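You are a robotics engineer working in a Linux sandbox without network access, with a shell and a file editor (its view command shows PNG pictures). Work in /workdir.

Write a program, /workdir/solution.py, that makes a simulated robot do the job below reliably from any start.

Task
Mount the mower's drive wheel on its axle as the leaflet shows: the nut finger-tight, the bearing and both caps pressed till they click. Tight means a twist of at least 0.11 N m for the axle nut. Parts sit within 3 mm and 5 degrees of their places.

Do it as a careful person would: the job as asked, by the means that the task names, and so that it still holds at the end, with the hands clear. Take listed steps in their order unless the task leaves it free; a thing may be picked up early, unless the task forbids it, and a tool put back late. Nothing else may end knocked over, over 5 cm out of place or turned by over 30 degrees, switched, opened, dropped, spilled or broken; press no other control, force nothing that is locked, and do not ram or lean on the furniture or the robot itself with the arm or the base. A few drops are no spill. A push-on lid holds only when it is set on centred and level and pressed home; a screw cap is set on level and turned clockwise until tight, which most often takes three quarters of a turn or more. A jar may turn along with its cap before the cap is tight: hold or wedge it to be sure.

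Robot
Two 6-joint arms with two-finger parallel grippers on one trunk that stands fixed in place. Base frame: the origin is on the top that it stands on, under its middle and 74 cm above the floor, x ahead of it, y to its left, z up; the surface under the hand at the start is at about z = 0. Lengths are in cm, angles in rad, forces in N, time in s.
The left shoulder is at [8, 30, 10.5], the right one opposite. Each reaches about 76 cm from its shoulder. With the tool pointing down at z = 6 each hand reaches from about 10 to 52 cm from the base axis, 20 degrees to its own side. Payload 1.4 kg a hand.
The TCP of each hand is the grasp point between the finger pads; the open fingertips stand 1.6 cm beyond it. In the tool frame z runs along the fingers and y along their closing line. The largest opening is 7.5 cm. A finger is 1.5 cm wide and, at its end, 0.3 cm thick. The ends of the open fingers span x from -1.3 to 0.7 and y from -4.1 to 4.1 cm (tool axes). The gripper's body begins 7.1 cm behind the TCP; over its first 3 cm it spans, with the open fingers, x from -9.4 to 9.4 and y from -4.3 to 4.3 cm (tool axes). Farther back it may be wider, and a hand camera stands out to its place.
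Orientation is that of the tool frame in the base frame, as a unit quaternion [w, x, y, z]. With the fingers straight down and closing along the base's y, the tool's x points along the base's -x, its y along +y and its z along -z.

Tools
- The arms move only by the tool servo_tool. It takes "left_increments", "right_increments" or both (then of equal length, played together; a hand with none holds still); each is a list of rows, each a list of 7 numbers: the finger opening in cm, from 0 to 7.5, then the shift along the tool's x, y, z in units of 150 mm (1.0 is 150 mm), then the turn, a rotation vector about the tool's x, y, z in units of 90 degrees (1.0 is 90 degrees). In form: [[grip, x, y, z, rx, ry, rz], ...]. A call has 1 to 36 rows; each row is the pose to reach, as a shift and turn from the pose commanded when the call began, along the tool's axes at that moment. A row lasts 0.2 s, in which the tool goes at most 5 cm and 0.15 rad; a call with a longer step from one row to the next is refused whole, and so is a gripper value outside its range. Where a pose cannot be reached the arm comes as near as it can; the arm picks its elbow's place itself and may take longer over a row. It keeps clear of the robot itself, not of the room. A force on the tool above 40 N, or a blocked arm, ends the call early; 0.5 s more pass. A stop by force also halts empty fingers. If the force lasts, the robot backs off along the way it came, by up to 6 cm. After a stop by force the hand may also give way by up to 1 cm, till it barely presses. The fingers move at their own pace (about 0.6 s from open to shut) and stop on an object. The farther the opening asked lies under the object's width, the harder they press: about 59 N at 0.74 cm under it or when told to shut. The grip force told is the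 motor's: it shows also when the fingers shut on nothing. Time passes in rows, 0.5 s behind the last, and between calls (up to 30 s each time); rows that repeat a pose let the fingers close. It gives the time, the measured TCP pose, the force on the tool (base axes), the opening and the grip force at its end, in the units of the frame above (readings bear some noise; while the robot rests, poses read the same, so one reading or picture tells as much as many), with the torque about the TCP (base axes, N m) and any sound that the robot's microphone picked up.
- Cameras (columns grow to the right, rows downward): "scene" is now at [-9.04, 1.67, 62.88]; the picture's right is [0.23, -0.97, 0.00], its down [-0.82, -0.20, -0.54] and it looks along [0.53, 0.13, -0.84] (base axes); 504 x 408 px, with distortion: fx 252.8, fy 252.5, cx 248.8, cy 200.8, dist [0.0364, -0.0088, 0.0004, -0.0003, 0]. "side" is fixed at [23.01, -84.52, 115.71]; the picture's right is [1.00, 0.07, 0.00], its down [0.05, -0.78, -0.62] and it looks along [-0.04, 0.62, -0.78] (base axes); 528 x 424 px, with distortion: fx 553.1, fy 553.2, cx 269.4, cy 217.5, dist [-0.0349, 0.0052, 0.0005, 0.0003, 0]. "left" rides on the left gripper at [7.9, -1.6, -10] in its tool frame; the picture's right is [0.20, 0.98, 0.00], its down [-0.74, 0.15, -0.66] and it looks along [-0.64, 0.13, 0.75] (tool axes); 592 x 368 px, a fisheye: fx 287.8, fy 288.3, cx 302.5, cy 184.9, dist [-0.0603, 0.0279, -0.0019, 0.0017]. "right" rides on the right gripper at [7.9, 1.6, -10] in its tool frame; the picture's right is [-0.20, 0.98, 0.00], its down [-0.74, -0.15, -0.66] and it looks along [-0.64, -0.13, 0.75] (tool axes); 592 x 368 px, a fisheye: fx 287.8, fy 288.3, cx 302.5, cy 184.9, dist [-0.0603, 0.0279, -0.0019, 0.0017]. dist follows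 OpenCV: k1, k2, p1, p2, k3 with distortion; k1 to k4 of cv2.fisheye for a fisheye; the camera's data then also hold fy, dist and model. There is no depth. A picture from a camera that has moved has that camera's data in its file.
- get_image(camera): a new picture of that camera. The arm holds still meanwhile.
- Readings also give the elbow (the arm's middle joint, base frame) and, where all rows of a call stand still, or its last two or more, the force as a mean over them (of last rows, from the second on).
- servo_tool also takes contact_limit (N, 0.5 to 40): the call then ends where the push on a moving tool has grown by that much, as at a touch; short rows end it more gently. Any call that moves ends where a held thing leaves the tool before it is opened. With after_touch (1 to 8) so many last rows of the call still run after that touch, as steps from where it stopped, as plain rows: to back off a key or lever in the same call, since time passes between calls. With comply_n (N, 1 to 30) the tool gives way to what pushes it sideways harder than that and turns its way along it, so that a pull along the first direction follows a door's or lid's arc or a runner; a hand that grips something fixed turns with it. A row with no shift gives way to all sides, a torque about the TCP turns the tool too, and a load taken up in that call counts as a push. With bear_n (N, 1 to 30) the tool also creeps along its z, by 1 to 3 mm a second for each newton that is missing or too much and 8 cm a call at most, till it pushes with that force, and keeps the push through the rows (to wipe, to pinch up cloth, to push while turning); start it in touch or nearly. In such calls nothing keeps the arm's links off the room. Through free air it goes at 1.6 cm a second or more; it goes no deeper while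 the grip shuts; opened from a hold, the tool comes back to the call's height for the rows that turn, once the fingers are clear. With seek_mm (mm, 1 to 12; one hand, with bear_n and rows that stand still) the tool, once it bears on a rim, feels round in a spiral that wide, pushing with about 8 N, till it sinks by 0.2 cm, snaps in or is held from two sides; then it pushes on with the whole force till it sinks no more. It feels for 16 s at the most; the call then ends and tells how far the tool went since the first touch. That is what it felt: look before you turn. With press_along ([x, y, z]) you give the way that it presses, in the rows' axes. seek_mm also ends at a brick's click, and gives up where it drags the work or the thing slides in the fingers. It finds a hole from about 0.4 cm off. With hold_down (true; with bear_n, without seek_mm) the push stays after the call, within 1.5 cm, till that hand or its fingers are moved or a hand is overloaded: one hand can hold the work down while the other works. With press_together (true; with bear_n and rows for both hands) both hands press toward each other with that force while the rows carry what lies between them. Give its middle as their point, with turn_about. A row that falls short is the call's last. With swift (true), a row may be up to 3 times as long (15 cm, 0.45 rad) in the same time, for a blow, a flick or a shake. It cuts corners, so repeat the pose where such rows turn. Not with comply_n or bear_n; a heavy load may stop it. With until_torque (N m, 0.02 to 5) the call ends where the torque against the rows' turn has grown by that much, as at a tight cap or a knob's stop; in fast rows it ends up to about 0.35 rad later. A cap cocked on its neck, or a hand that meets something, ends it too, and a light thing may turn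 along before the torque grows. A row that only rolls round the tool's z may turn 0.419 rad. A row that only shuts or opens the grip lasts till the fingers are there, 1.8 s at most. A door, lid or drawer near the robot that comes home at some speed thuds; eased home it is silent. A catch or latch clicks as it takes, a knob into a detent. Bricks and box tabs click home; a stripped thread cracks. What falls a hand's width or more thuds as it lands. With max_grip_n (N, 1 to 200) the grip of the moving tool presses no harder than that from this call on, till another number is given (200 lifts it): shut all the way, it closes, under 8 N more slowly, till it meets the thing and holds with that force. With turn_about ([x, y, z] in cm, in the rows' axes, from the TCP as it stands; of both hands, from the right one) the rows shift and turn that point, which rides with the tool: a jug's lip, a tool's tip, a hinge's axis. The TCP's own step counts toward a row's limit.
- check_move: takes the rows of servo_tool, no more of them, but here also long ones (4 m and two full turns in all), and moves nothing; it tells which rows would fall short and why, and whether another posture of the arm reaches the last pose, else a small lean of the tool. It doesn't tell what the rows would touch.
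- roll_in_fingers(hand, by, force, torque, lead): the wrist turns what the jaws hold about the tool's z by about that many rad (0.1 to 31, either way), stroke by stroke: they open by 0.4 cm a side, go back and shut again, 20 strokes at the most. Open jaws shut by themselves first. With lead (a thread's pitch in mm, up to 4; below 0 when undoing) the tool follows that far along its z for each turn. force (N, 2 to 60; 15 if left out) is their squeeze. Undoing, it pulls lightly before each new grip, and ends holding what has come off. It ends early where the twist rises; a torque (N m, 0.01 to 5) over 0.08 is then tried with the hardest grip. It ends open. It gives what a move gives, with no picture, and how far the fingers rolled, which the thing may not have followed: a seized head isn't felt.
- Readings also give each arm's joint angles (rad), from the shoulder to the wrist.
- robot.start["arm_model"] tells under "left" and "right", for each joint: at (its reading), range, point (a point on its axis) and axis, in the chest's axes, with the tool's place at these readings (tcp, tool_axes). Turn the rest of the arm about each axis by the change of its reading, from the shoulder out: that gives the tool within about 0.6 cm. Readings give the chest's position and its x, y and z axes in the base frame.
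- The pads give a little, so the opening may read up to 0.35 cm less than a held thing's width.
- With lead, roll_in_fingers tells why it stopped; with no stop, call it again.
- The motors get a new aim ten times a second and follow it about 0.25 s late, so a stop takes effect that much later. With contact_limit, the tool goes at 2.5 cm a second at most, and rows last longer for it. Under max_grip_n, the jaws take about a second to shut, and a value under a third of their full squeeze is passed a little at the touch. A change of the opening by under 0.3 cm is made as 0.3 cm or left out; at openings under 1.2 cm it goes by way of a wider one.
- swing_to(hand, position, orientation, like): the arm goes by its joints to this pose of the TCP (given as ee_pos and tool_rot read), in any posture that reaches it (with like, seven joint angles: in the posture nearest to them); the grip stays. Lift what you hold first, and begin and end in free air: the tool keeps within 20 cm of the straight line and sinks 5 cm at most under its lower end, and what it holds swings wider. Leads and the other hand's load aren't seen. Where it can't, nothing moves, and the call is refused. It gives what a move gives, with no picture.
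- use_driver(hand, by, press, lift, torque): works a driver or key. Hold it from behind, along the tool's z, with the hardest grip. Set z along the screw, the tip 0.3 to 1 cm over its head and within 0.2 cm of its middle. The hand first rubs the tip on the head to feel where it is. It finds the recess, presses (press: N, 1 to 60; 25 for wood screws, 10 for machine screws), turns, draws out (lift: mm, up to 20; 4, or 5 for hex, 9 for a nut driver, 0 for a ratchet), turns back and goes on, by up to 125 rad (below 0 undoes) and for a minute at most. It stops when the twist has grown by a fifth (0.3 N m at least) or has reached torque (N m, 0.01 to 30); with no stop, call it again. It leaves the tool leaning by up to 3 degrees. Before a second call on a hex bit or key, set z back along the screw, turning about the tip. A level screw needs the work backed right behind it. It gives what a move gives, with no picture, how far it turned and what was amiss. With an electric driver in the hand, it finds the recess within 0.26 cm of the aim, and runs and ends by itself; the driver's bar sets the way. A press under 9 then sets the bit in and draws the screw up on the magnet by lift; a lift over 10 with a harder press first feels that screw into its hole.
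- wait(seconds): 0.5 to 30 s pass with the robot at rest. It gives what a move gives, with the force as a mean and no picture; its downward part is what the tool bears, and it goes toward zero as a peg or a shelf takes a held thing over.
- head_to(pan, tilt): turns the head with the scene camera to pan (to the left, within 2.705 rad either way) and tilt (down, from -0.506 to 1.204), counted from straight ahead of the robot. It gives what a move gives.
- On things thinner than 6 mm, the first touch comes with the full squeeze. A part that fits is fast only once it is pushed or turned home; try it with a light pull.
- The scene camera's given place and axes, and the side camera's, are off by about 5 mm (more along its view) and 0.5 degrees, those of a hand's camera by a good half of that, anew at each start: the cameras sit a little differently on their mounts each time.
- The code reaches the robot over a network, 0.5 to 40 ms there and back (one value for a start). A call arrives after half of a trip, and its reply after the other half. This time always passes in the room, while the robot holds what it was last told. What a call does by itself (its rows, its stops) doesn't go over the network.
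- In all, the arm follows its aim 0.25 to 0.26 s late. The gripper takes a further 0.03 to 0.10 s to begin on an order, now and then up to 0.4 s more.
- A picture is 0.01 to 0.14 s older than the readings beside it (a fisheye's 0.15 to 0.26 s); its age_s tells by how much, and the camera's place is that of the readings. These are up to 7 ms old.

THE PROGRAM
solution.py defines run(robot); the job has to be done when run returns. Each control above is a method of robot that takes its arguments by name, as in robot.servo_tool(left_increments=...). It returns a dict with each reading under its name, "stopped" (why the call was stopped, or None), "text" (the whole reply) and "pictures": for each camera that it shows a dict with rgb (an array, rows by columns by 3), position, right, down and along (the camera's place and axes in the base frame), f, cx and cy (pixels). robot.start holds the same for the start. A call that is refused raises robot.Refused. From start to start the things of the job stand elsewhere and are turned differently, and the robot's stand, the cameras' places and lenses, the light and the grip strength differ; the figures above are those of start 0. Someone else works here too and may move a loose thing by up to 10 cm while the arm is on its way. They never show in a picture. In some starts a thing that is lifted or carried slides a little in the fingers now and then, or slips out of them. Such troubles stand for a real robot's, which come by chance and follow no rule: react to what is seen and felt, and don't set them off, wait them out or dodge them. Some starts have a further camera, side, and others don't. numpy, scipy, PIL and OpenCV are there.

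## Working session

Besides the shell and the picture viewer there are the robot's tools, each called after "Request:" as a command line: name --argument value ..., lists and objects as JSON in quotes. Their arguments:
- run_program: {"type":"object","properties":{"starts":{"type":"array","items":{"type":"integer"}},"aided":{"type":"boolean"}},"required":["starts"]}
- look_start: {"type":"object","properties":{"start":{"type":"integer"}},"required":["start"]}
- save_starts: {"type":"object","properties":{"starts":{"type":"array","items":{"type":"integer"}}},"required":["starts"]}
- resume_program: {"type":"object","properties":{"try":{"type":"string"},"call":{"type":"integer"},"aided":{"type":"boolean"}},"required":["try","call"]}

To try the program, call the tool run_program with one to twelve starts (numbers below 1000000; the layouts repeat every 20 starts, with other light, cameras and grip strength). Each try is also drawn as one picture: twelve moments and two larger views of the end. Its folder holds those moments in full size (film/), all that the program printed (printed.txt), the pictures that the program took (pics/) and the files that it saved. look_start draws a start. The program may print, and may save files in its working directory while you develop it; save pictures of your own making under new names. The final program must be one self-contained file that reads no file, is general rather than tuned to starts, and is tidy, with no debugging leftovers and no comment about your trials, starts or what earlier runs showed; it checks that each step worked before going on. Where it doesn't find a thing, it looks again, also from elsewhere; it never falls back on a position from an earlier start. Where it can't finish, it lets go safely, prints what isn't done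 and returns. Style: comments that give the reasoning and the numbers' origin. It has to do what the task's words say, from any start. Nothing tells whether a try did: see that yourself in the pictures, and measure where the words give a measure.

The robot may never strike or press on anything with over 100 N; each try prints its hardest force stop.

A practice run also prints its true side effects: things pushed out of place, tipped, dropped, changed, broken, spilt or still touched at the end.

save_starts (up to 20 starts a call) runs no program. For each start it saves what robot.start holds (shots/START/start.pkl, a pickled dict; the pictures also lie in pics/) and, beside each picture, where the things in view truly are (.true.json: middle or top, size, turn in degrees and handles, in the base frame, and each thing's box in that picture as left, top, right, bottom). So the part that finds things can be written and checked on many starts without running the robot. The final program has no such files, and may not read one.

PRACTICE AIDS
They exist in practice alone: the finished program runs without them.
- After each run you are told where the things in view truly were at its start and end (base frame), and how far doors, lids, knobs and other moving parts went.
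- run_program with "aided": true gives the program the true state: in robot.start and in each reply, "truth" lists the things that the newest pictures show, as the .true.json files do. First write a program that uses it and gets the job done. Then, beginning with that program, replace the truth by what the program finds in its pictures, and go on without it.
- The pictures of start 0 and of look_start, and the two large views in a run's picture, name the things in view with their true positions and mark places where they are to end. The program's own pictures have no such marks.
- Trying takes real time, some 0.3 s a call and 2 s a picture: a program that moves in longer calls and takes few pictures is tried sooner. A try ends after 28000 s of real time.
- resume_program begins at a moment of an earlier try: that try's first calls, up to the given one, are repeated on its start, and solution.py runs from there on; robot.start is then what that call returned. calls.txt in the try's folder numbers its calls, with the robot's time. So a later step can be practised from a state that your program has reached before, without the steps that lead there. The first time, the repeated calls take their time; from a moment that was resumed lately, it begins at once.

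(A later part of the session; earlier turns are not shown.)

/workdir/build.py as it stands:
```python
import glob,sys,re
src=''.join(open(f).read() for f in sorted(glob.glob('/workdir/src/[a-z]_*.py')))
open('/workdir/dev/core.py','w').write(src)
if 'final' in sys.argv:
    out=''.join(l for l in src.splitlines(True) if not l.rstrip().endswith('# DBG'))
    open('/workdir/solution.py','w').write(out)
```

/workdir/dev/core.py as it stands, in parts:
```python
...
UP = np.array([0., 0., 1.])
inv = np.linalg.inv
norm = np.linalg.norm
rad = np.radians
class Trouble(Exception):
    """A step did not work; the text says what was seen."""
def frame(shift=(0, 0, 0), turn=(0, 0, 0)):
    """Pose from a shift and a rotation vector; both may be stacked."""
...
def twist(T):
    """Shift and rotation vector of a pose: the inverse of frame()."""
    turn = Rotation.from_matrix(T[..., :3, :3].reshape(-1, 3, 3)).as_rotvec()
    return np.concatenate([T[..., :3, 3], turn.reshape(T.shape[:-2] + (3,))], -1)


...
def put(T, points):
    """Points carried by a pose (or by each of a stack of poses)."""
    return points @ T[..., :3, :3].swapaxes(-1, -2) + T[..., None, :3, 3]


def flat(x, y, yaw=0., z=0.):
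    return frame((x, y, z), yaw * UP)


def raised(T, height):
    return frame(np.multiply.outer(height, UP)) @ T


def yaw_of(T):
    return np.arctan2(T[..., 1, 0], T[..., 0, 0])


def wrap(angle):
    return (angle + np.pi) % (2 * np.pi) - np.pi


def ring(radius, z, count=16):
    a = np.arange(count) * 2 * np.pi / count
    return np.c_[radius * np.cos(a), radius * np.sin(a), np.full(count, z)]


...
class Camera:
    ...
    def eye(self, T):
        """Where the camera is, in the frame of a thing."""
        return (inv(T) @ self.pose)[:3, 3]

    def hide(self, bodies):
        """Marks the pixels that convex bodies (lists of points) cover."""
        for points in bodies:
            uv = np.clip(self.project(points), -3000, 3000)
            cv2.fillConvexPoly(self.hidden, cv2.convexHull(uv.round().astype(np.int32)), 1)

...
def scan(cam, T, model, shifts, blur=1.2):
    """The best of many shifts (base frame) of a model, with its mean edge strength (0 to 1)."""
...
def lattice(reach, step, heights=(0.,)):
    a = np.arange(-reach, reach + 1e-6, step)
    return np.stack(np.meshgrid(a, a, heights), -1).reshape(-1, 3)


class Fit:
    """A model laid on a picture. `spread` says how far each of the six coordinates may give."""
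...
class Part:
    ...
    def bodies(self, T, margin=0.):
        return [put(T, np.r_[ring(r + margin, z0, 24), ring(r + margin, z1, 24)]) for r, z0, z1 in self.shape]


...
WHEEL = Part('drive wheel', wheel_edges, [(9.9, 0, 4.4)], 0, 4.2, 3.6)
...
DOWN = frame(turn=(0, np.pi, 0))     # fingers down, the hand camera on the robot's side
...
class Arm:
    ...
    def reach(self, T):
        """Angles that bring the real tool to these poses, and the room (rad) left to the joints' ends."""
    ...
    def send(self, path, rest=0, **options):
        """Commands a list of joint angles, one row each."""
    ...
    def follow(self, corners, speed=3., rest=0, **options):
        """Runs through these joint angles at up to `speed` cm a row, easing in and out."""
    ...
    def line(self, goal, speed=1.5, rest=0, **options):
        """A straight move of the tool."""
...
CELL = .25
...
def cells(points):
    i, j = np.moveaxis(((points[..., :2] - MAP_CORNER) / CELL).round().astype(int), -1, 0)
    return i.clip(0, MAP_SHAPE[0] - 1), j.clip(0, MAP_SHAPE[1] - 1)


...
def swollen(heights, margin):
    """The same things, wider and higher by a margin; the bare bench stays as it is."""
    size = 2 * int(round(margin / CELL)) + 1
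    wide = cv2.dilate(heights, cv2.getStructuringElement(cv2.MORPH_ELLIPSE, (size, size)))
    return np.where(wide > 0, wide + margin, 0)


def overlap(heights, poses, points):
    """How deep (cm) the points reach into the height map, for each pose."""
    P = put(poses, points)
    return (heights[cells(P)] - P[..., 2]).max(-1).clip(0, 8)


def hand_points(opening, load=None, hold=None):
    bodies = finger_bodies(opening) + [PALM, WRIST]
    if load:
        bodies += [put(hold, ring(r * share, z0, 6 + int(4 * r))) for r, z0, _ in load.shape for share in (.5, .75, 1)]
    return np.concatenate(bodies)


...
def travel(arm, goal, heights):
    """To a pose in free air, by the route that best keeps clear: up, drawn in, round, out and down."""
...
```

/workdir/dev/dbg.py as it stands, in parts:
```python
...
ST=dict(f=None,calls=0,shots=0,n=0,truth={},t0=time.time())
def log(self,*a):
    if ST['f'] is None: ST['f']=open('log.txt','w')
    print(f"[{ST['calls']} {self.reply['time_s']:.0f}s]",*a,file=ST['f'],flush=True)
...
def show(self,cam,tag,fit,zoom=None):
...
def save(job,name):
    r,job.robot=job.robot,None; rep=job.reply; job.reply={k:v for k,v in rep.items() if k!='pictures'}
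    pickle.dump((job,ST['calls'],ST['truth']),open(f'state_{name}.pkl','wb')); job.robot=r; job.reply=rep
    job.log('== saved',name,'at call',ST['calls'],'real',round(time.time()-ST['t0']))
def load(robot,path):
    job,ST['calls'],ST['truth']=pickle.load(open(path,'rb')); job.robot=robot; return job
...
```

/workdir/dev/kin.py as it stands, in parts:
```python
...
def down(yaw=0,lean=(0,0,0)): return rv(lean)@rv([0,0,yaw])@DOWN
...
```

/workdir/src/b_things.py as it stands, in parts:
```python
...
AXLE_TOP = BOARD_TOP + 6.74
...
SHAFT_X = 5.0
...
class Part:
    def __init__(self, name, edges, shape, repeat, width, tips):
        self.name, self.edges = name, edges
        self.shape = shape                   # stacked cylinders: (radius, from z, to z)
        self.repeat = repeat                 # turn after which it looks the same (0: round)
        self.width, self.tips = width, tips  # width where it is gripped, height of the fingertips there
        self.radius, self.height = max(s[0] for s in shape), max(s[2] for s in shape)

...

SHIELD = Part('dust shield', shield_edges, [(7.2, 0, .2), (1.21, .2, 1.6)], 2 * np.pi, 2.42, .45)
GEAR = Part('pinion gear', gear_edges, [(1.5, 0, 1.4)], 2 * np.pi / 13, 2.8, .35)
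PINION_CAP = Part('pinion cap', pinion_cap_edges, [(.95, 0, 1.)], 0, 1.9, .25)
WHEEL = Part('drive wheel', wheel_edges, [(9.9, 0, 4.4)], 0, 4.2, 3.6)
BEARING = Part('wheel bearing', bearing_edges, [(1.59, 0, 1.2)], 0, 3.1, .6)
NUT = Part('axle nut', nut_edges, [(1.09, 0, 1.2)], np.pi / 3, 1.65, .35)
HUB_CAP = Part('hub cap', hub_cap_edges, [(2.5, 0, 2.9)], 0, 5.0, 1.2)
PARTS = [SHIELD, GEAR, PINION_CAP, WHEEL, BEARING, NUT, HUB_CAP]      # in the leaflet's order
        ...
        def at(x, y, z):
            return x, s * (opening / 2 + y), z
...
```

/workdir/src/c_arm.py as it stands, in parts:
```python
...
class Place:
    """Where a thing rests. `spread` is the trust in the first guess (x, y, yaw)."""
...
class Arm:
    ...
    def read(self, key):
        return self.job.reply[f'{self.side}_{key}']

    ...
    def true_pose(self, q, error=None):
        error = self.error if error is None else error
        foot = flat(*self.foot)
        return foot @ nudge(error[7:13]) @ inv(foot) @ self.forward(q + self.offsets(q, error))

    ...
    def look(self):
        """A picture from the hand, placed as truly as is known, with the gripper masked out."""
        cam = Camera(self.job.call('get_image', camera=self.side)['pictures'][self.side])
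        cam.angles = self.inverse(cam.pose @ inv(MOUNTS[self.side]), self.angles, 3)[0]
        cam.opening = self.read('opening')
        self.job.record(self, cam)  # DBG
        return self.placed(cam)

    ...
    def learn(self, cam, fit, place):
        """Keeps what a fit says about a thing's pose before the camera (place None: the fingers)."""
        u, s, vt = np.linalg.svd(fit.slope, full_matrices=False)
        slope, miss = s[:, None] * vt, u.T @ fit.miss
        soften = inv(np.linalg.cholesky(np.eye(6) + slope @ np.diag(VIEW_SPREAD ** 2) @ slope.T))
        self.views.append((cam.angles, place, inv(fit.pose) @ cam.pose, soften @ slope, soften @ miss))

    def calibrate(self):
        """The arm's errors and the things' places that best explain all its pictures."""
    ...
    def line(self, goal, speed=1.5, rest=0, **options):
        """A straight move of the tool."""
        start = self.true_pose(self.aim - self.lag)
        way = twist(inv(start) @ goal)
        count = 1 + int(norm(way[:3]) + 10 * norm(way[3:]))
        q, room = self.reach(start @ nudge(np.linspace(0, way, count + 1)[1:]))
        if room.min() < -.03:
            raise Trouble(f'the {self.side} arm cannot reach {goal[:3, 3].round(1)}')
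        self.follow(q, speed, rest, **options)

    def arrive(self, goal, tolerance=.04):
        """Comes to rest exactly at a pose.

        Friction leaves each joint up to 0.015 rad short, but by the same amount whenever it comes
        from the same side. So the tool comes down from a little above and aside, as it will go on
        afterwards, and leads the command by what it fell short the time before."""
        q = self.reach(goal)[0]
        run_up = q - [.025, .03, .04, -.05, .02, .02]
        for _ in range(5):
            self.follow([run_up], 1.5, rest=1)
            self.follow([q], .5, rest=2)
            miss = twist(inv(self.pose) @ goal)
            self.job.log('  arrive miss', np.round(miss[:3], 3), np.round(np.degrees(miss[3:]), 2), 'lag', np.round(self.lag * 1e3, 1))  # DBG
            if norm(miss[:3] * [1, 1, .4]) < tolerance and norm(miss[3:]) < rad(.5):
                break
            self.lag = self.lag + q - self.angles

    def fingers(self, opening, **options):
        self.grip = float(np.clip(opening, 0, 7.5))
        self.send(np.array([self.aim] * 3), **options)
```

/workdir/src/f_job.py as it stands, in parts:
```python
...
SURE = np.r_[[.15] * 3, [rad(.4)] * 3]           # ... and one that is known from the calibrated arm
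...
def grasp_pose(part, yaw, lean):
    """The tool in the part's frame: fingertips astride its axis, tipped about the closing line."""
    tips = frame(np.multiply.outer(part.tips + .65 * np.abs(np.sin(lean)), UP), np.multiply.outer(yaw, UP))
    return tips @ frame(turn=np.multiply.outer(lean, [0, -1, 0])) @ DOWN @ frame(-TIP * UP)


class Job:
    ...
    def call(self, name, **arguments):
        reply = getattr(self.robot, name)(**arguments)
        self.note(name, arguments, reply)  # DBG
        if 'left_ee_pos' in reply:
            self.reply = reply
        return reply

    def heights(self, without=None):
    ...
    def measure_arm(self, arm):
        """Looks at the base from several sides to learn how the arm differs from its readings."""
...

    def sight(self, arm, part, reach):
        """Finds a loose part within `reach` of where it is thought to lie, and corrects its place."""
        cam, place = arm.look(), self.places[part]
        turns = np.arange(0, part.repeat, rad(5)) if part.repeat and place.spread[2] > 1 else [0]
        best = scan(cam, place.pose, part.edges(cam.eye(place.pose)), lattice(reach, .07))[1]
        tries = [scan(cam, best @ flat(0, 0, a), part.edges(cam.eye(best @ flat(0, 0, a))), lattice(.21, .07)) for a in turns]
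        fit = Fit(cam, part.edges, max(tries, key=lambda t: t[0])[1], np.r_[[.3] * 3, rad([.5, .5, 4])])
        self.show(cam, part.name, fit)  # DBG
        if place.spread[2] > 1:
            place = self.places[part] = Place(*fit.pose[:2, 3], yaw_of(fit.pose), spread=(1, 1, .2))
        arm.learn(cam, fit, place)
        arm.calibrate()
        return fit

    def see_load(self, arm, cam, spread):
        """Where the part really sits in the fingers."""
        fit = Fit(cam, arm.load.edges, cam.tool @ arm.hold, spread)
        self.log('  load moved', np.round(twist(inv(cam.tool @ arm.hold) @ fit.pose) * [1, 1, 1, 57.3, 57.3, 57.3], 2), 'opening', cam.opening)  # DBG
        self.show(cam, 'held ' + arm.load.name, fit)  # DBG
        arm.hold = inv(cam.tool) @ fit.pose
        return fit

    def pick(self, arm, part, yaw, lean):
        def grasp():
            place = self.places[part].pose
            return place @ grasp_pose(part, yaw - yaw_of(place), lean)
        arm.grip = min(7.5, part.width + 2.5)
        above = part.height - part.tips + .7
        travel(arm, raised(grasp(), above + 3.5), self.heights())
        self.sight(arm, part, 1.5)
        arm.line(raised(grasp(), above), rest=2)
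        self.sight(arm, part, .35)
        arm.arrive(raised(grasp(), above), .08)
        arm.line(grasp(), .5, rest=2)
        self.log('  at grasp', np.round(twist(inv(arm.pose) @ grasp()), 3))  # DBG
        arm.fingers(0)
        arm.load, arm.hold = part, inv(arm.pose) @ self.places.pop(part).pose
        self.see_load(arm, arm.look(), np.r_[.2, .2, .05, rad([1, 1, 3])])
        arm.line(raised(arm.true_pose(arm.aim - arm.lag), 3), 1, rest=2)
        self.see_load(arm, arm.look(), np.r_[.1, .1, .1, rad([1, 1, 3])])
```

```bash
cd /workdir; cat $(ls -d runs/* | tail -1)/log.txt | cut -c1-260
```

```text
[12 20s]   travel left 6 [[31.5, 14.9, 13.5], [31.5, 15.0, 14.5], [31.5, 15.0, 14.5]]
[15 27s] 1 0.5 2 up [-2. -7.  2.  0. -7.  0.] e [ 3.8  6.2  6.3 -5.1  3.   5.5] miss [ 0.01 -0.08  0.33]
[17 31s] 1 0.5 2 up [-3. -8. -9.  6. -9. -4.] e [ 4.7  6.1  3.7 -4.1  5.4  4.4] miss [-0.02 -0.06  0.27]
[19 34s] 1 0.5 2 up [ -4. -14. -11.  12.  -9.  -4.] e [ 5.9  0.6 11.1 -8.3  3.8  3.7] miss [ 0.06 -0.12  0.29]
[21 38s] 1 0.5 2 up [ -6.  -7. -17.  10.  -3.  -3.] e [ 6.5 12.2  1.1  0.8  5.5  8.3] miss [ 0.02 -0.13  0.36]
[23 42s] 1 0.5 2 up [ -3. -15.  -4.   1.  -6.  -1.] e [ 7.4 11.7  2.  -3.   8.3  9.2] miss [-0.05 -0.11  0.38]
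[25 46s] 1 0.2 2 up [ -2. -17.  -0.   1.  -6.  -3.] e [ 6.3  9.3 -4.6  5.5  6.4  6.1] miss [ 0.   -0.1   0.14]
[27 51s] 1 0.2 2 up [ -5.  -9. -15.  10.  -5.  -2.] e [ 4.2  9.9  2.2 -1.9  6.4  7.8] miss [-0.01 -0.05  0.33]
[29 56s] 1 0.2 2 up [ -7.  -6. -15.   8.  -7.  -5.] e [ 3.7  8.6  4.  -2.   8.4  5.5] miss [0.03 0.01 0.33]
[31 61s] 1 0.2 2 up [ -4. -11.  -6.   3.  -5.  -4.] e [ 2.9  7.3  3.4 -5.   5.4  4.6] miss [-0.05 -0.01  0.3 ]
[33 66s] 1 0.2 2 up [ -7. -18.  -4.   6.  -6.  -7.] e [ 4.3  5.5  7.  -4.3  6.9  6. ] miss [ 0.05 -0.04  0.32]
[35 71s] 1.6 0.3 2 up [ -5. -10. -14.   9.  -9.  -6.] e [ 5.3  4.5  3.9 -0.2  6.9  2.7] miss [ 0.08 -0.05  0.21]
[37 76s] 1.6 0.3 2 up [ -5. -13.  -3.   2.  -7.  -6.] e [ 4.2 14.8 -2.   1.7  7.5  3.5] miss [-0.04 -0.01  0.36]
[39 81s] 1.6 0.3 2 up [ -6. -12.  -5.   2.  -7.  -4.] e [ 3.6  7.1  2.9 -4.2  5.4  3.3] miss [-0.05 -0.03  0.28]
[41 87s] 1.6 0.3 2 up [ -4. -11.  -8.   5.  -9.  -8.] e [ 7.5  5.9  2.9 -0.6  6.8  7.3] miss [ 0.04 -0.14  0.23]
[43 92s] 1.6 0.3 2 up [ -5. -14.  -4.   4.  -9.  -8.] e [ 6.5 11.7 -0.7 -2.3  8.8  3.8] miss [-0.1  -0.06  0.32]
[45 98s] 1 0.2 8 up [ -2. -11.  -9.   7.  -3.  -3.] e [ 6.5  7.1  4.5 -1.5  6.4  6.3] miss [ 0.06 -0.11  0.3 ]
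[47 104s] 1 0.2 8 up [ -6. -14.  -8.   6.  -6.  -4.] e [ 7.9  7.8  5.7 -0.9  7.9  9.7] miss [ 0.1  -0.14  0.34]
[49 110s] 1 0.2 8 up [ -3. -16.  -7.   3.  -3.  -1.] e [ 5.2 16.  -2.6  1.6  9.4  7. ] miss [-0.06 -0.02  0.38]
[51 116s] 1 0.2 8 up [ -2. -10. -17.  11.  -6.  -8.] e [ 1.3  6.1 -0.2 -0.2  5.4 -1.4] miss [-0.02  0.06  0.17]
[53 122s] 1 0.2 8 up [ -8.  -8. -14.   8.  -7.  -8.] e [ 5.3  5.8  8.2 -3.8  6.4  5.1] miss [ 0.09 -0.07  0.35]
[54 122s]    call wait {'seconds': 2} stopped: None {}
[54 124s] wait e [ 5.2  6.1  7.  -2.9  6.4  5. ] miss [ 0.08 -0.06  0.33]
[55 124s]    call wait {'seconds': 2} stopped: None {}
[55 127s] wait e [ 4.8  6.3  6.4 -2.5  6.4  4.6] miss [ 0.08 -0.05  0.32]
[56 127s]    call wait {'seconds': 2} stopped: None {}
[56 129s] wait e [ 4.6  6.6  5.5 -2.   6.4  4.5] miss [ 0.07 -0.05  0.31]
[57 129s]    call wait {'seconds': 2} stopped: None {}
[57 132s] wait e [ 4.6  6.6  5.1 -1.6  6.4  4.5] miss [ 0.07 -0.05  0.3 ]
[58 133s] down e [ 4.6  7.2  5.3 -4.3  6.9  4.4] miss [ 0.01 -0.03  0.33]
[59 135s] down e [ 3.1  6.   4.1 -1.8  6.9  2.9] miss [0.04 0.01 0.26]
[60 136s] down e [ 3.7  5.1  8.2 -3.2  6.4  3.5] miss [ 0.11 -0.01  0.33]
[61 138s] down e [ 2.1  6.5  3.7 -0.1  6.5  1.9] miss [0.08 0.04 0.26]
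[62 139s] down e [ 0.6  4.9 -0.2 -0.9  5.9  0.4] miss [-0.03  0.08  0.13]
[63 140s] down e [ 1.8  4.7  2.9 -1.4  7.4  1.6] miss [0.03 0.07 0.2 ]
[64 141s] down e [ 3.   5.8  1.1 -0.7  7.3  2.8] miss [0.01 0.02 0.19]
[65 142s] down e [ 2.3  6.7 -3.7 -1.2  6.3  2.1] miss [-0.12  0.03  0.11]
[65 142s]   travel left 30 [[31.5, 15.0, 15.5], [30.0, -2.0, 8.0], [30.0, -2.0, 8.0]]
[68 148s] 1 0.5 2 up [ -4.  -0. -19.  12.  -7.   0.] e [-0.1 10.4  3.2 -4.8  2.9  3.2] miss [0.1  0.05 0.47]
[70 152s] 1 0.5 2 up [ -6. -17.  -2.  -2.  -3.  -5.] e [ 3.3 12.9  0.  -0.3  6.5  9.1] miss [ 0.14 -0.05  0.48]
[72 156s] 1 0.5 2 up [ -5.  -8. -19.  13.  -4.  -5.] e [ 3.  14.7  0.1  2.3  6.4  7. ] miss [ 0.22 -0.03  0.53]
[74 160s] 1 0.5 2 up [-11. -15.  -9.   4.  -6.  -8.] e [ 2.2  9.4  7.6 -4.5  6.3  8. ] miss [ 0.23 -0.    0.52]
[76 163s] 1 0.5 2 up [-10. -10. -18.  13.  -9.  -9.] e [ 2.4 10.6  6.6  0.6  8.1  6.2] miss [0.34 0.04 0.52]
[78 168s] 1 0.2 2 up [-10. -17.  -5.   6.  -8.  -7.] e [ 1.   7.9  8.3 -5.4  1.7 -1.8] miss [0.21 0.01 0.48]
[80 174s] 1 0.2 2 up [ -5.  -5. -14.  11.  -5.  -7.] e [3.  7.6 1.2 0.1 7.8 4.2] miss [0.12 0.   0.3 ]
[82 179s] 1 0.2 2 up [ -1. -20.  -0.  -0.  -2.  -1.] e [ 1.3  8.4  4.4 -2.2  6.8  4.3] miss [0.17 0.06 0.41]
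[84 184s] 1 0.2 2 up [-10. -16.  -4.   6.  -9.  -8.] e [2.6 9.1 3.6 0.6 3.5 5.9] miss [ 0.23 -0.06  0.4 ]
[86 189s] 1 0.2 2 up [ -8. -15. -12.   8.  -4.  -7.] e [ 4.   5.1 11.8 -6.1  7.3  7.9] miss [ 0.28 -0.06  0.45]
[88 195s] 1.6 0.3 2 up [ -9. -18.  -2.   2.  -9.  -8.] e [2.7 8.8 1.7 3.8 5.5 8.5] miss [ 0.24 -0.04  0.34]
[90 201s] 1.6 0.3 2 up [ -4. -22.  -4.  11.  -8.  -5.] e [-0.3 14.1 -2.2  5.   5.6  1.1] miss [0.2  0.11 0.45]
[92 206s] 1.6 0.3 2 up [ -7. -17.  -7.   9.  -8.  -6.] e [ 0.2 16.  -2.7  3.6  6.1  6. ] miss [0.18 0.08 0.52]
[94 212s] 1.6 0.3 2 up [ -9. -17. -12.  14. -10.  -6.] e [ 1.1 11.4  2.3  0.5  4.7 -0.1] miss [0.21 0.05 0.46]
[96 218s] 1.6 0.3 2 up [ -7. -19.  -6.   8.  -9.  -8.] e [4.6 8.6 7.3 1.9 8.2 5.7] miss [ 0.37 -0.05  0.45]
[98 224s] 1 0.2 8 up [ -6. -21.   1.   3.  -5.  -7.] e [ 1.8  8.7  7.1 -2.4  7.9  5.6] miss [0.26 0.05 0.47]
[100 230s] 1 0.2 8 up [ -9. -18.  -5.   7.  -8.  -6.] e [-1.   7.6  3.6  1.3  0.5 -3.7] miss [0.22 0.08 0.34]
[102 237s] 1 0.2 8 up [ -4. -24.   4.   1.  -7.  -6.] e [ 0.8  0.4 12.8 -7.9  4.6  2.1] miss [0.21 0.05 0.3 ]
[104 243s] 1 0.2 8 up [ -5. -14.  -7.   9.  -5.  -4.] e [1.9 8.2 3.6 5.3 6.2 5.9] miss [0.33 0.02 0.35]
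[106 250s] 1 0.2 8 up [ -5. -22.   0.   3.  -4.  -2.] e [  1.8   2.9  19.6 -10.1   5.6   0.5] miss [0.4  0.05 0.54]
[107 250s]    call wait {'seconds': 2} stopped: None {}
[107 252s] wait e [ 1.6  3.  18.5 -9.2  5.6  0.3] miss [0.39 0.05 0.52]
[108 252s]    call wait {'seconds': 2} stopped: None {}
[108 255s] wait e [ 1.4  3.2 17.8 -8.7  5.6  0.1] miss [0.38 0.06 0.51]
[109 255s]    call wait {'seconds': 2} stopped: None {}
[109 257s] wait e [ 1.4  3.7 16.3 -7.6  5.6  0.1] miss [0.36 0.06 0.49]
[110 257s]    call wait {'seconds': 2} stopped: None {}
[110 260s] wait e [ 0.9  5.3 13.1 -6.   5.5 -0.4] miss [0.32 0.08 0.48]
[111 261s] down e [ 1.   2.7 17.1 -7.4  5.5 -0.3] miss [0.38 0.08 0.47]
[112 262s] down e [ 1.2  3.3 12.5 -5.2  6.4 -0.3] miss [0.3  0.08 0.39]
[113 262s] down e [ 0.8  5.4 12.5 -7.4  6.3 -0.7] miss [0.28 0.1  0.48]
[114 263s] down e [ 0.9  7.   7.3 -1.1  7.3 -0.6] miss [0.29 0.11 0.4 ]
[115 264s] down e [ 0.4  2.1 15.2 -6.7  6.2 -1. ] miss [0.34 0.12 0.4 ]
[116 265s] down e [ 0.4  2.3 16.4 -8.2  6.3 -1. ] miss [0.35 0.12 0.44]
[117 266s] down e [ 0.3  6.1 10.3 -3.   7.2 -0.2] miss [0.33 0.13 0.43]
[118 267s] down e [-0.2  4.3 14.1 -7.9  6.2 -1.6] miss [0.32 0.14 0.47]
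```

```bash
cd /workdir; cat > solution.py <<'E'
import sys
sys.path.insert(0,'/workdir/dev')
from dbg import *
def run(robot):
    job=load(robot,'/workdir/runs/007_start3/state_cal.pkl'); L,R=job.arms
    rng=np.random.default_rng(0)
    for gain in (.6,1.,.6,1.,.6,1.):
        goal=frame((31.5+rng.uniform(-3,0),15+rng.uniform(-8,8),12.5),(0,0,rad(rng.uniform(-90,30))))@DOWN
        travel(L,raised(goal,2),job.heights())
        q=L.reach(goal)[0]; L.line(goal,.5,rest=1); o=[]
        for k in range(9):
            m=twist(inv(L.pose)@goal); o.append(np.round(m[:3]*10,1).tolist())
            L.lag=L.lag+gain*(q-L.angles); L.follow([q],rest=1)
        job.log(gain,o); o=[]
        for k in range(1,7):
            g=raised(goal,-.2*k); L.line(g,.2,rest=1); m=twist(inv(L.pose)@g); o.append(np.round(m[:3]*10,1).tolist())
        job.log('   down',o)
    L.send(np.array([L.aim]*2),rest=1); job.log(job.reply['text'])
E
```

```text
(no output)
```

Request:
resume_program --try "007_start3" --call 12

```text
start 3: the program ran to its end; ended at 147 s after 104 calls; force stops 0; side effects: none; picture: runs/009_start3/film.png
truly, at the start (base frame, cm): dust shield middle [35.9, -6.4, 0.8], turned 139.0 degrees; pinion gear middle [20.0, -0.7, 0.7], turned 26.0 degrees; drive wheel middle [37.2, 36.6, 2.2], turned 100.0 degrees; pinion cap middle [25.2, 10.6, 0.5], turned 125.0 degrees; wheel bearing middle [27.0, -22.4, 0.6], turned -172.0 degrees; axle nut middle [26.3, -36.9, 0.6], turned 123.0 degrees; hub cap middle [37.4, -27.9, 1.5], turned 105.0 degrees; carburetor middle [40.7, -49.5, 2.6], turned -102.0 degrees; insulator block middle [30.7, -49.3, 0.7], turned -82.0 degrees; hank of rope middle [69.0, -33.0, 4.4], turned -84.0 degrees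; wheel leaflet middle [64.4, 10.0, 13.3], turned -95.0 degrees; carburetor gasket middle [37.0, -60.0, 1.5], turned -90.0 degrees; spacer plate middle [43.5, -60.0, 1.6], turned -90.0 degrees; gasket stand middle [37.0, -60.0, 0.7], turned -90.0 degrees; port gasket middle [30.5, -60.0, 1.5], turned -90.0 degrees; paint can middle [66.0, 64.0, 7.9], turned -70.0 degrees
truly, at the end (base frame, cm): dust shield middle [35.9, -6.4, 0.8], turned 139.0 degrees; pinion gear middle [20.0, -0.7, 0.7], turned 26.0 degrees; drive wheel middle [37.2, 36.6, 2.2], turned 100.0 degrees; pinion cap middle [25.2, 10.6, 0.5], turned 125.0 degrees; wheel bearing middle [27.0, -22.4, 0.6], turned -172.0 degrees; axle nut middle [26.3, -36.9, 0.6], turned 123.0 degrees; hub cap middle [37.4, -27.9, 1.5], turned 105.0 degrees; carburetor middle [40.7, -49.5, 2.6], turned -102.0 degrees; insulator block middle [30.7, -49.3, 0.7], turned -82.0 degrees; hank of rope middle [69.0, -33.0, 4.4], turned -84.0 degrees; carburetor gasket middle [37.0, -60.0, 1.5], turned -90.0 degrees; spacer plate middle [43.5, -60.0, 1.6], turned -90.0 degrees; gasket stand middle [37.0, -60.0, 0.7], turned -90.0 degrees; port gasket middle [30.5, -60.0, 1.5], turned -90.0 degrees; wheel leaflet middle [64.4, 10.0, 13.3], turned -95.0 degrees
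```

```bash
cd /workdir; cat $(ls -d runs/* | tail -1)/log.txt | cut -c1-260
```

```text
[12 20s]   travel left 13 [[31.5, 14.9, 13.5], [30.4, 11.3, 14.5], [30.4, 11.3, 14.5]]
[24 36s] 0.6 [[-0.2, -1.6, 1.5], [-0.2, -0.1, -0.5], [-0.2, -0.1, -0.5], [-0.6, -0.1, -0.4], [-0.3, 0.2, -0.4], [-0.0, 0.3, -0.4], [-0.1, 0.0, 0.1], [-0.0, 0.0, 0.1], [-0.1, -0.1, 0.1]]
[30 44s]    down [[0.7, -0.1, 1.6], [0.6, 0.2, 0.8], [0.6, -0.2, 1.3], [0.9, 0.1, 1.5], [1.0, 0.1, 1.9], [0.9, 0.1, 2.3]]
[30 44s]   travel left 20 [[30.4, 11.3, 12.0], [28.5, 20.0, 14.5], [28.5, 20.0, 14.5]]
[41 59s] 1.0 [[1.0, 1.1, -1.7], [-0.3, -0.0, 1.1], [-0.0, -0.1, 1.1], [-0.0, -0.3, 1.2], [-1.0, -0.1, 0.2], [0.6, 0.2, -0.3], [0.6, 0.2, -0.3], [0.4, 0.0, -0.2], [-0.2, 0.1, -0.2]]
[47 64s]    down [[-0.1, 0.2, 1.7], [-0.2, -0.7, 0.5], [0.0, -0.4, 1.4], [0.2, -0.4, 1.4], [0.0, -0.6, 1.0], [0.1, -0.9, 2.3]]
[47 64s]   travel left 11 [[28.5, 20.0, 12.0], [30.3, 18.7, 14.5], [30.3, 18.7, 14.5]]
[58 78s] 0.6 [[0.7, -1.1, 0.7], [1.1, -0.7, 0.5], [1.0, 0.1, 0.3], [0.2, 0.6, -0.7], [0.1, 0.6, -0.6], [0.0, 0.4, -0.6], [-0.3, 0.3, -0.5], [-0.8, -0.2, -0.7], [-0.8, -0.2, -0.6]]
[64 84s]    down [[0.8, 0.3, 0.6], [0.3, 0.1, 0.3], [-0.1, -0.7, 0.7], [0.3, -0.4, 1.4], [0.2, -0.8, 1.6], [-0.3, -0.5, 1.0]]
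[64 84s]   travel left 11 [[31.3, 20.1, 14.5]]
[75 98s] 1.0 [[0.4, -0.9, -1.1], [-0.1, -0.1, -0.1], [-0.1, -0.0, -0.1], [-0.1, -0.0, -0.1], [0.1, -0.1, -0.1], [1.0, 0.1, -0.0], [0.3, 0.5, -0.1], [-0.1, 0.3, -0.1], [-0.1, 0.3, -0.1]]
[81 104s]    down [[0.1, -0.3, 1.8], [0.3, -0.7, 2.4], [0.1, -0.6, 2.2], [0.2, -0.4, 2.8], [0.4, -0.5, 2.8], [0.3, -0.3, 3.1]]
[81 104s]   travel left 21 [[31.1, 7.5, 14.5]]
[92 118s] 0.6 [[2.2, 0.0, 0.2], [1.3, 0.3, -0.0], [0.6, -0.2, -2.8], [0.4, -0.4, -2.7], [0.7, 0.5, 0.1], [-0.9, -0.8, 0.1], [-0.9, -0.7, 0.1], [-0.8, -0.5, 0.1], [-0.8, -0.5, 0.2]]
[98 127s]    down [[-0.1, 0.9, 2.0], [0.6, 1.5, 3.5], [0.7, 1.7, 4.1], [0.9, 1.4, 2.4], [1.3, 1.7, 4.3], [1.3, 2.1, 3.6]]
[98 127s]   travel left 22 [[31.1, 7.5, 12.0], [29.0, 20.8, 14.5], [29.0, 20.8, 14.5]]
[109 140s] 1.0 [[1.9, 1.4, -0.5], [0.9, -1.0, -0.7], [-0.4, -0.5, -0.6], [-1.8, 0.3, -0.2], [-0.8, 0.1, 0.9], [-0.7, 0.2, 0.6], [0.9, 0.5, -0.4], [1.1, 0.3, -0.5], [1.5, 0.0, 0.0]]
[115 146s]    down [[-0.6, 0.1, 1.6], [-0.3, -0.2, 1.6], [-0.6, -0.1, 1.5], [-0.8, -0.1, 1.3], [-0.8, -0.0, 1.5], [0.6, -0.4, 2.2]]
[116 147s] time_s: 146.8
left_ee_pos: [29.2, 22.04, 11.31]
left_tool_rot: [-0.004, 0.239, 0.971, 0.013]
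left_force: [1.1, -0.3, 1.9]
left_mean force: [1.73, -0.91, 1.43]
left_torque: [-0.01, 0.05, 0.01]
left_opening: 7.49
left_gripper_force: 0.0
left_joint angles: [0.368, 0.075, 0.0, 1.798, 1.279, 1.595, -0.115]
left_elbow: [9.7, 28.58, 36.81]
right_ee_pos: [39.71, -29.62, 12.09]
right_tool_rot: [-0.015, 0.003, 1.0, 0.003]
right_force: [0.1, 0.7, -0.6]
right_mean force: [-0.26, 0.0, 0.04]
right_torque: [0.0, 0.02, 0.03]
right_opening: 7.49
right_gripper_force: 0.0
right_joint angles: [0.007, 0.457, 0.0, 1.283, 1.431, 1.566, 0.012]
right_elbow: [19.7, -29.91, 34.18]
left joints allow a turn about the tool's z of: [1.92, -2.269]
chest position: [-0.01, -0.01, 10.5]
chest axes: [[1.0, 0.0, 0.0], [0.0, 1.0, 0.0], [0.0, 0.0, 1.0]]
head pan, tilt: [0.063, 1.04]
```

```bash
cd /workdir; python3 - <<'E'
s=open('src/c_arm.py').read()
a=s.index('    def arrive'); b=s.index('    def fingers')
s=s[:a]+'''    def settle(self, goal, tolerance=.04, tries=8):
        """Comes to rest exactly at a pose.

        Friction leaves each joint up to 0.015 rad short, so the command is led on by what is
        still missing, until the tool is within `tolerance` sideways."""
        q = self.reach(goal)[0]
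        self.line(goal, .7, rest=1)
        for _ in range(tries):
            miss = twist(inv(self.pose) @ goal)
            if norm((goal[:3, :3] @ miss[:3]) * [1, 1, .4]) < tolerance and norm(miss[3:]) < rad(.6):
                break
            self.lag = self.lag + (.8 * (q - self.angles)).clip(-.02, .02)
            self.follow([q], rest=1)
        self.job.log('  settled', _, np.round(twist(inv(self.pose) @ goal) * [1, 1, 1, 57.3, 57.3, 57.3], 2), 'lag', np.round(self.lag * 1e3, 1))  # DBG

    @property
    def wanted(self):
        """The pose that the arm was last sent to."""
        return self.true_pose(self.aim - self.lag)

'''+s[b:]
s=s.replace("start = self.true_pose(self.aim - self.lag)","start = self.wanted")
open('src/c_arm.py','w').write(s)
s=open('src/f_job.py').read()
a=s.index('    def sight'); 
s=s[:a]+'''    def sight(self, arm, part, reach):
        """Finds a loose part within `reach` of where it is thought to lie, and corrects its place."""
        cam, place = arm.look(), self.places[part]
        fresh = place.spread[2] > 1
        turns = np.arange(0, part.repeat, rad(5)) if part.repeat and fresh else [0]
        best = scan(cam, place.pose, part.edges(cam.eye(place.pose)), lattice(reach, .07))[1]
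        tries = [scan(cam, best @ flat(0, 0, a), part.edges(cam.eye(best @ flat(0, 0, a))), lattice(.21, .07)) for a in turns]
        fit = Fit(cam, part.edges, max(tries, key=lambda t: t[0])[1], np.r_[[.3] * 3, rad([.5, .5, 4])])
        self.show(cam, part.name, fit)  # DBG
        if fit.share < .55:
            raise Trouble(f'the {part.name} is not where it was seen')
        if fresh:
            place = self.places[part] = Place(*fit.pose[:2, 3], yaw_of(fit.pose), spread=(1, 1, .2))
        arm.learn(cam, fit, place)
        arm.calibrate()
        return fit

    def see_load(self, arm, cam, spread):
        """Where the part really sits in the fingers."""
        fit = Fit(cam, arm.load.edges, cam.tool @ arm.hold, spread)
        self.log('  load moved', np.round(twist(inv(cam.tool @ arm.hold) @ fit.pose) * [1, 1, 1, 57.3, 57.3, 57.3], 2), 'opening', cam.opening)  # DBG
        self.show(cam, 'held ' + arm.load.name, fit)  # DBG
        arm.hold = inv(cam.tool) @ fit.pose
        return fit

    # ---- choosing grasps

    def strain(self, arm, poses, rises, heights, opening):
        """A price for working at these tool poses and the given heights above them."""
        q, room = arm.reach(np.stack([raised(poses, rise) for rise in rises]))
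        price = np.where(room.min(0) > .04, 1 / (room.min(0).clip(0) + .05) + 1.5 * np.abs(q[0, ..., 5]), np.inf)
        can, points = np.isfinite(price), hand_points(opening)
        for margin, weight in ((.25, 100), (1., 12), (2.5, 1.5)):
            price[can] += weight * overlap(swollen(heights, margin), poses[can], points)
        return price

    def grasps(self, arm, part):
        """The ways to grip a part (by lean and by turn) with the price of picking it up so."""
        leans = rad([0, 8, 16, 24, 32, 40])[:, None]
        yaws = np.pi / 2 + np.arange(0, 2 * np.pi - .01, {NUT: np.pi / 3, GEAR: np.pi / 13}.get(part, np.pi / 12))
        grasps = grasp_pose(part, *np.broadcast_arrays(yaws, leans))
        price = self.strain(arm, self.places[part].pose @ grasps, (0, part.height - part.tips + 3), self.heights(part), part.opening)
        return grasps, price + np.degrees(leans) / 3

    def spare_places(self, part):
        """Free patches of bench where the main arm can work with its fingers straight down."""
        spots = lattice(36, 3)[:, :2] + self.main.foot
        distance = norm(spots - self.main.foot, axis=1)
        room = CELL * cv2.distanceTransform(np.uint8(self.heights(part) == 0), cv2.DIST_L2, 5)[cells(spots)] - part.radius
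        good = (distance > 19) & (distance < 36) & (spots[:, 0] > 6 + part.radius) & (room > 1.2)
        price = np.abs(distance - 27) / 2 + 1.5 * (6 - room).clip(0) + norm(spots - self.base.at[:2], axis=1) / 5
        return frame(np.c_[spots, 0 * distance][good]), price[good]

    def pick(self, arm, part, grasp):
        """Takes a part from the bench, looking at it twice on the way down."""
        turn = yaw_of(self.places[part].pose @ grasp)

        def goal(rise):
            pose = self.places[part].pose @ grasp
            # A better look may have turned the part's frame by a whole number of its repeats.
            off = wrap(turn - yaw_of(pose))
            step = {NUT: np.pi / 3, GEAR: np.pi / 13}.get(part)
            return raised(self.places[part].pose @ flat(0, 0, step * round(off / step) if step else off) @ grasp, rise)
        arm.grip = part.opening
        above = part.height - part.tips + .6
        travel(arm, goal(above + 2.4), self.heights())
        self.sight(arm, part, 1.5)
        arm.settle(goal(above), .15)
        self.sight(arm, part, .35)
        arm.settle(goal(above), .1)
        arm.settle(goal(0), .07, 4)
        arm.fingers(0)
        arm.load, arm.hold = part, inv(arm.pose) @ self.places.pop(part).pose
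        self.see_load(arm, arm.look(), np.r_[.2, .2, .05, rad([1, 1, 3])])
        arm.line(raised(arm.wanted, 3), 1, rest=2)
        self.see_load(arm, arm.look(), np.r_[.1, .1, .1, rad([1, 1, 3])])

    def let_go(self, arm, rise):
        part = arm.load
        arm.fingers(part.opening - 1)
        arm.load = None
        arm.line(raised(arm.wanted, rise), 1.5)

    def put_down(self, arm):
        """Lays the held part on a spare place."""
        part = arm.load
        spots, price = self.spare_places(part)
        targets = spots[:, None] @ frame(turn=np.outer(np.arange(18) * np.pi / 9, UP))
        price = price[:, None] + self.strain(arm, targets @ inv(arm.hold), (0, 3), self.heights(), part.opening)
        if part is SHIELD:               # turned about as it will be mounted
            price += 2 * np.abs(wrap(yaw_of(targets) - self.base.at[2]))
        target = targets[np.unravel_index(price.argmin(), price.shape)]
        travel(arm, raised(target @ inv(arm.hold), 3), self.heights())
        arm.settle(raised(target @ inv(arm.hold), .6), .15)
        arm.line(raised(target @ inv(arm.hold), -.35), .3, rest=1)
        pose = arm.pose @ arm.hold
        self.log('  put down at', np.round(twist(pose), 2))  # DBG
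        self.places[part] = Place(*pose[:2, 3], yaw_of(pose))
        self.let_go(arm, 3)

    def fetch(self, part):
        """Gets a part into the main hand, by way of a spare place if it lies badly for that hand."""
        seat = self.seat(part)
        grasps, price = self.grasps(self.main, part)
        placing = self.strain(self.main, seat @ grasps, (0, AXLE_TOP + .8 - seat[2, 3]), self.heights(part), part.opening - 1)
        price = price + (placing if part is SHIELD else placing.min(1, keepdims=True))
        self.log('fetch', part.name, np.round(price.min(1), 1))  # DBG
        price[1 if part is NUT else 3:] = np.inf
        if price.min() < 30:
            return self.pick(self.main, part, grasps[np.unravel_index(price.argmin(), price.shape)])
        options = []
        spots, comfort = self.spare_places(part)
        for arm in self.arms:
            grasps, price = self.grasps(arm, part)
            putting = self.strain(arm, spots[:, None, None] @ grasps[:, ::2], (0, 3), self.heights(part), part.opening)
            price = price + (putting.min(2) + comfort[:, None]).min(0)[:, None]
            options.append((price.min(), arm, grasps[np.unravel_index(price.argmin(), price.shape)]))
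        self.log('  ferry', [round(o[0], 1) for o in options])  # DBG
        _, arm, grasp = min(options, key=lambda option: option[0])
        self.use(arm)
        self.pick(arm, part, grasp)
        self.put_down(arm)
        self.use(self.main)
        return self.fetch(part)

    def park(self, arm):
        outward = np.sign(arm.foot[1]) * rad(75)
        travel(arm, flat(*arm.foot, outward) @ frame((20, 0, 15)) @ DOWN, self.heights())

    def use(self, arm):
        """Gives one arm the bench: the other stands aside."""
        if arm is not self.busy:
            self.park(self.busy)
            self.busy = arm
        if not arm.views:
            self.measure_arm(arm)

    def seat(self, part):
        return self.base.pose @ frame((SHAFT_X if part in (GEAR, PINION_CAP) else 0, 0, part.seat))
'''
open('src/f_job.py','w').write(s)
s=open('src/b_things.py').read()
s=s.replace("repeat, width, tips):","repeat, width, tips, seat):").replace("        self.radius, self.height","        self.opening = min(7.5, width + 2.2)\n        self.seat = seat                     # height of its underside when mounted\n        self.radius, self.height")
for a,b in (("2.42, .45)","ARM_TOP"),("2.8, .35)","ARM_TOP + .2"),("1.9, .25)","4.1"),("4.2, 3.6)","2.9"),("3.1, .6)","6.3"),("1.65, .35)","7.4"),("5.0, 1.2)","6.4")):
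    s=s.replace(a,a[:-1]+', '+b+')')
open('src/b_things.py','w').write(s)
E
cat >> dev/dbg.py <<'E'
def tr(job,name):
    t=ST['truth'][name]; job.log('TRUTH',name,t['centre'],t['yaw'],t['tilt'],t['foot_top_z'])
def cheat(job,part):
    job.call('get_image',camera='scene'); t=ST['truth'][part.name]; job.places[part]=Place(*t['centre'][:2],rad(t['yaw']+{SHIELD:90,NUT:30}.get(part,0)))
def fetch(job,part):
    for k in range(3):
        try: return job.fetch(part)
        except Trouble as e:
            job.log('TROUBLE',e); a=job.busy; a.line(raised(a.wanted,2)); cheat(job,part)
E
python3 build.py; cat > solution.py <<'E'
import sys
sys.path.insert(0,'/workdir/dev')
from dbg import *
def run(robot):
    job=Job(robot); L,R=job.arms; job.main=L; job.busy=R
    job.base=Place(32,16.4,rad(1),spread=(.6,.6,rad(1)))
    for t in robot.start['truth']:
        for p in PARTS:
            if p.name==t['name']: job.places[p]=Place(*t['centre'][:2],rad(t['yaw']+{SHIELD:90,NUT:30}.get(p,0)))
    job.use(L)
    job.save('cal')
    fetch(job,SHIELD)
    tr(job,SHIELD.name)
    job.save('shield')
E
```

```text
(no output)
```

Request:
run_program --starts '[3]' --aided true

```text
start 3: the program ran to its end; ended at 41 s after 26 calls; force stops 0; side effects: wh shield is still touched; picture: runs/010_start3/film.png
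truly, at the start (base frame, cm): dust shield middle [35.9, -6.4, 0.8], turned 139.0 degrees; pinion gear middle [20.0, -0.7, 0.7], turned 26.0 degrees; drive wheel middle [37.2, 36.6, 2.2], turned 100.0 degrees; pinion cap middle [25.2, 10.6, 0.5], turned 125.0 degrees; wheel bearing middle [27.0, -22.4, 0.6], turned -172.0 degrees; axle nut middle [26.3, -36.9, 0.6], turned 123.0 degrees; hub cap middle [37.4, -27.9, 1.5], turned 105.0 degrees; carburetor middle [40.7, -49.5, 2.6], turned -102.0 degrees; insulator block middle [30.7, -49.3, 0.7], turned -82.0 degrees; hank of rope middle [69.0, -33.0, 4.4], turned -84.0 degrees; wheel leaflet middle [64.4, 10.0, 13.3], turned -95.0 degrees; carburetor gasket middle [37.0, -60.0, 1.5], turned -90.0 degrees; spacer plate middle [43.5, -60.0, 1.6], turned -90.0 degrees; gasket stand middle [37.0, -60.0, 0.7], turned -90.0 degrees; port gasket middle [30.5, -60.0, 1.5], turned -90.0 degrees; paint can middle [66.0, 64.0, 7.9], turned -70.0 degrees
truly, at the end (base frame, cm): dust shield middle [35.5, -6.0, 2.6], turned 139.0 degrees; pinion gear middle [20.0, -0.7, 0.7], turned 26.0 degrees; drive wheel middle [37.2, 36.6, 2.2], turned 100.0 degrees; pinion cap middle [25.2, 10.6, 0.5], turned 125.0 degrees; wheel bearing middle [27.0, -22.4, 0.6], turned -172.0 degrees; axle nut middle [26.3, -36.9, 0.6], turned 123.0 degrees; hub cap middle [37.4, -27.9, 1.5], turned 105.0 degrees; insulator block middle [30.7, -49.3, 0.7], turned -82.0 degrees; port gasket middle [30.5, -60.0, 1.5], turned -90.0 degrees; carburetor gasket middle [37.0, -60.0, 1.5], turned -90.0 degrees; gasket stand middle [37.0, -60.0, 0.7], turned -90.0 degrees; wheel leaflet middle [64.4, 10.0, 13.3], turned -95.0 degrees; carburetor middle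 [40.7, -49.5, 2.6], turned -102.0 degrees; spacer plate middle [43.5, -60.0, 1.6], turned -90.0 degrees; hank of rope middle [69.0, -33.0, 4.4], turned -84.0 degrees
```

```bash
cd /workdir; cat $(ls -d runs/* | tail -1)/log.txt | cut -c1-260 | tail -n +24 | grep -v fingers
```

```text
[13 24s] calibrate left [2.7 0.4 1.7 0.6 0.8 0.4 3.1 0.5 2.5 0.3 2.1] dq [-1.76 -0.47 -0.8   0.09 -1.76  3.6   0.14] foot [-0.02  0.03 -0.29] [ 0.34 -0.11] mount [ 0.33 -0.15 -0.37] [-0.18  0.16  0.17] last [32.162 16.142  0.016]
[13 24s] == saved cal at call 13 real 21
[13 24s] fetch dust shield [ 30.3  27.   26.9  30.6  34.9 138.9]
[13 24s]   travel left 34 [[32.1, 16.1, 15.5], [35.8, -6.0, 6.3], [35.8, -6.0, 6.3]]
[15 30s]   fit 13 pic 7 dust shield: share 0.83 seen 0.94 [  37.05   -6.52    0.46   -0.13   -0.95 -130.59]
[15 30s] calibrate left [3.2 0.5 3.  0.6 1.1 0.4 2.9 0.5 2.4 0.2 2.1 1.7] dq [-2.01 -0.1  -0.83  0.27 -2.15  3.38  0.68] foot [-0.    0.02 -0.35] [ 0.59 -0.53] mount [ 0.32 -0.15 -0.37] [-0.19  0.18  0.17] last [37.012 -6.36  -2.279]
[17 33s]   settled 1 [ 0.05 -0.07  0.08 -0.14  0.1   0.28] lag [-4.  11.4  2.2 -2.1 -7.3 -2.6]
[18 33s]   fit 14 pic 8 dust shield: share 0.82 seen 0.92 [  37.21   -6.23    0.     -0.24   -0.13 -129.78]
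[18 33s] calibrate left [0.5 3.1 0.5 1.1 0.4 3.  0.5 2.4 0.2 2.1 3.9 3.4] dq [-1.92 -0.01 -0.8   0.24 -2.08  3.41  0.68] foot [-0.    0.02 -0.35] [ 0.49 -0.59] mount [ 0.32 -0.15 -0.37] [-0.19  0.19  0.17] last [37.067 -6.312 -2.272]
[19 34s]   settled 0 [ 0.02 -0.04  0.02 -0.1   0.09  0.23] lag [-4.  11.4  2.2 -2.1 -7.3 -2.6]
[22 38s]   settled 2 [-0.02 -0.02 -0.02 -0.04  0.02 -0.03] lag [ 0.6  9.8  3.3  4.9 -5.6 -4.4]
[24 39s]   load moved [ 0.05  0.01  0.05  0.11 -0.08 -0.5 ] opening 2.45
[24 39s]   fit 15 pic 9 held dust shield: share 0.76 seen 0.86 [  37.08   -6.37    0.06   -0.2    -0.21 -130.74]
[26 41s]   load moved [ 0.01  0.01  0.   -0.06  0.05 -0.03] opening 2.45
[26 41s]   fit 16 pic 10 held dust shield: share 0.59 seen 0.86 [  36.71   -5.89    1.89   -0.77    1.99 -130.76]
[26 41s] TRUTH dust shield [35.5, -6.0, 2.6] 139.0 2 [1.6, 3.7]
[26 41s] == saved shield at call 26 real 36
```

```bash
cd /workdir; python3 - <<'E'
s=open('src/f_job.py').read()
s=s.replace("        arm.line(raised(arm.wanted, 3), 1, rest=2)\n","        arm.lift(3)\n").replace("        arm.line(raised(arm.wanted, rise), 1.5)\n","        arm.lift(rise)\n")
s+='''
    def see_seat(self, arm, cam):
        """How the assembly really stands before the hand, as a correction to where it is thought to be."""
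        if arm.load:
            cam.hide(arm.load.bodies(cam.tool @ arm.hold, .1))
        if WHEEL in self.mounted:
            pose, edges = self.mounted[WHEEL], WHEEL.edges
            cam.hide([put(self.base.pose, np.r_[ring(.7, AXLE_TOP - 2), ring(.7, AXLE_TOP)])])
        else:
            pose, edges = self.base.pose, base_edges
        for part, at in self.mounted.items():
            if WHEEL not in self.mounted or PARTS.index(part) > PARTS.index(WHEEL):
                cam.hide(part.bodies(at, .15))
        fit = Fit(cam, edges, pose, SURE, (4, 3, 2, 1.5))
        self.log('  seat moved', np.round(twist(inv(pose) @ fit.pose) * [1, 1, 1, 57.3, 57.3, 57.3], 2))  # DBG
        self.show(cam, 'seat', fit)  # DBG
        return fit.pose @ inv(pose) if fit.share > .5 and fit.agree.sum() > 25 else np.eye(4)

    def hover(self, part, entry):
        """Brings the held part exactly over its seat, just clear of the height where it enters."""
        arm, seat = self.main, self.seat(part)
        if part is not SHIELD:
            seats = seat @ frame(turn=np.outer(np.arange(24) * np.pi / 12, UP))
            price = self.strain(arm, seats @ inv(arm.hold), (0, AXLE_TOP + .8 - part.seat), self.heights(), part.opening - 1)
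            seat = seats[price.argmin()]
        travel(arm, raised(seat, entry - part.seat + 1.5) @ inv(arm.hold), self.heights())
        aim = seat
        for gap in (1., .5):
            arm.settle(raised(aim, entry - part.seat + gap) @ inv(arm.hold), .1)
            cam = arm.look()
            self.see_load(arm, cam, np.r_[.1, .1, .1, rad([1, 1, 3])])
            aim = self.see_seat(arm, cam) @ seat
        return aim

    def lower(self, seat, heights, steer=True):
        arm = self.main
        for height in heights:
            goal = seat @ frame(height * UP) @ inv(arm.hold)
            arm.line(goal, .4, rest=1)
            off = twist(inv(seat) @ arm.pose @ arm.hold)
            self.log(f'  lower {height:.2f} at', np.round(off * [1, 1, 1, 57.3, 57.3, 57.3], 2), 'F', arm.read('mean force'))  # DBG
            if steer:
                arm.lag = arm.lag + .6 * (arm.reach(frame(seat[:3, :2] @ -off[:2]) @ goal)[0] - arm.reach(goal)[0])
        return off
'''
open('src/f_job.py','w').write(s)
s=open('src/c_arm.py').read()
s=s.replace("    def fingers(",'''    def lift(self, rise):
        """Straight up from where the tool really is."""
        goal, self.lag = raised(self.pose, rise), np.zeros(6)
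        self.line(goal, 1., rest=2)

    def fingers(''')
open('src/c_arm.py','w').write(s)
E
python3 build.py; cat > solution.py <<'E'
import sys
sys.path.insert(0,'/workdir/dev')
from dbg import *
def run(robot):
    job=load(robot,'/workdir/runs/010_start3/state_shield.pkl'); L,R=job.arms
    seat=job.hover(SHIELD,AXLE_TOP); e=AXLE_TOP-SHIELD.seat
    job.save('hover')
    for dx,dy in ((0,.15),(0,-.15),(.15,0),(-.15,0),(0,.3),(0,-.3),(.3,0),(-.3,0),(0,0)):
        job.log('offset',dx,dy); s=seat@frame((dx,dy,0))
        L.settle(s@frame((0,0,e+.3))@inv(L.hold))
        job.lower(s,e+np.array([0,-.3,-.6,-1.]),False)
        job.call('get_image',camera='left'); tr(job,SHIELD.name)
        if dx or dy: L.line(s@frame((0,0,e+1.5))@inv(L.hold))
    job.lower(seat,[4.5,3.5,2.6,2.3,2,1.7,1.4,1,.5,0,-.3,-.6],False)
    job.call('get_image',camera='left'); tr(job,SHIELD.name)
    job.let_go(L,8); job.mounted[SHIELD]=job.seat(SHIELD)
    job.see_seat(L,L.look());tr(job,SHIELD.name)
    job.save('shield_on')
E
```

```text
(no output)
```

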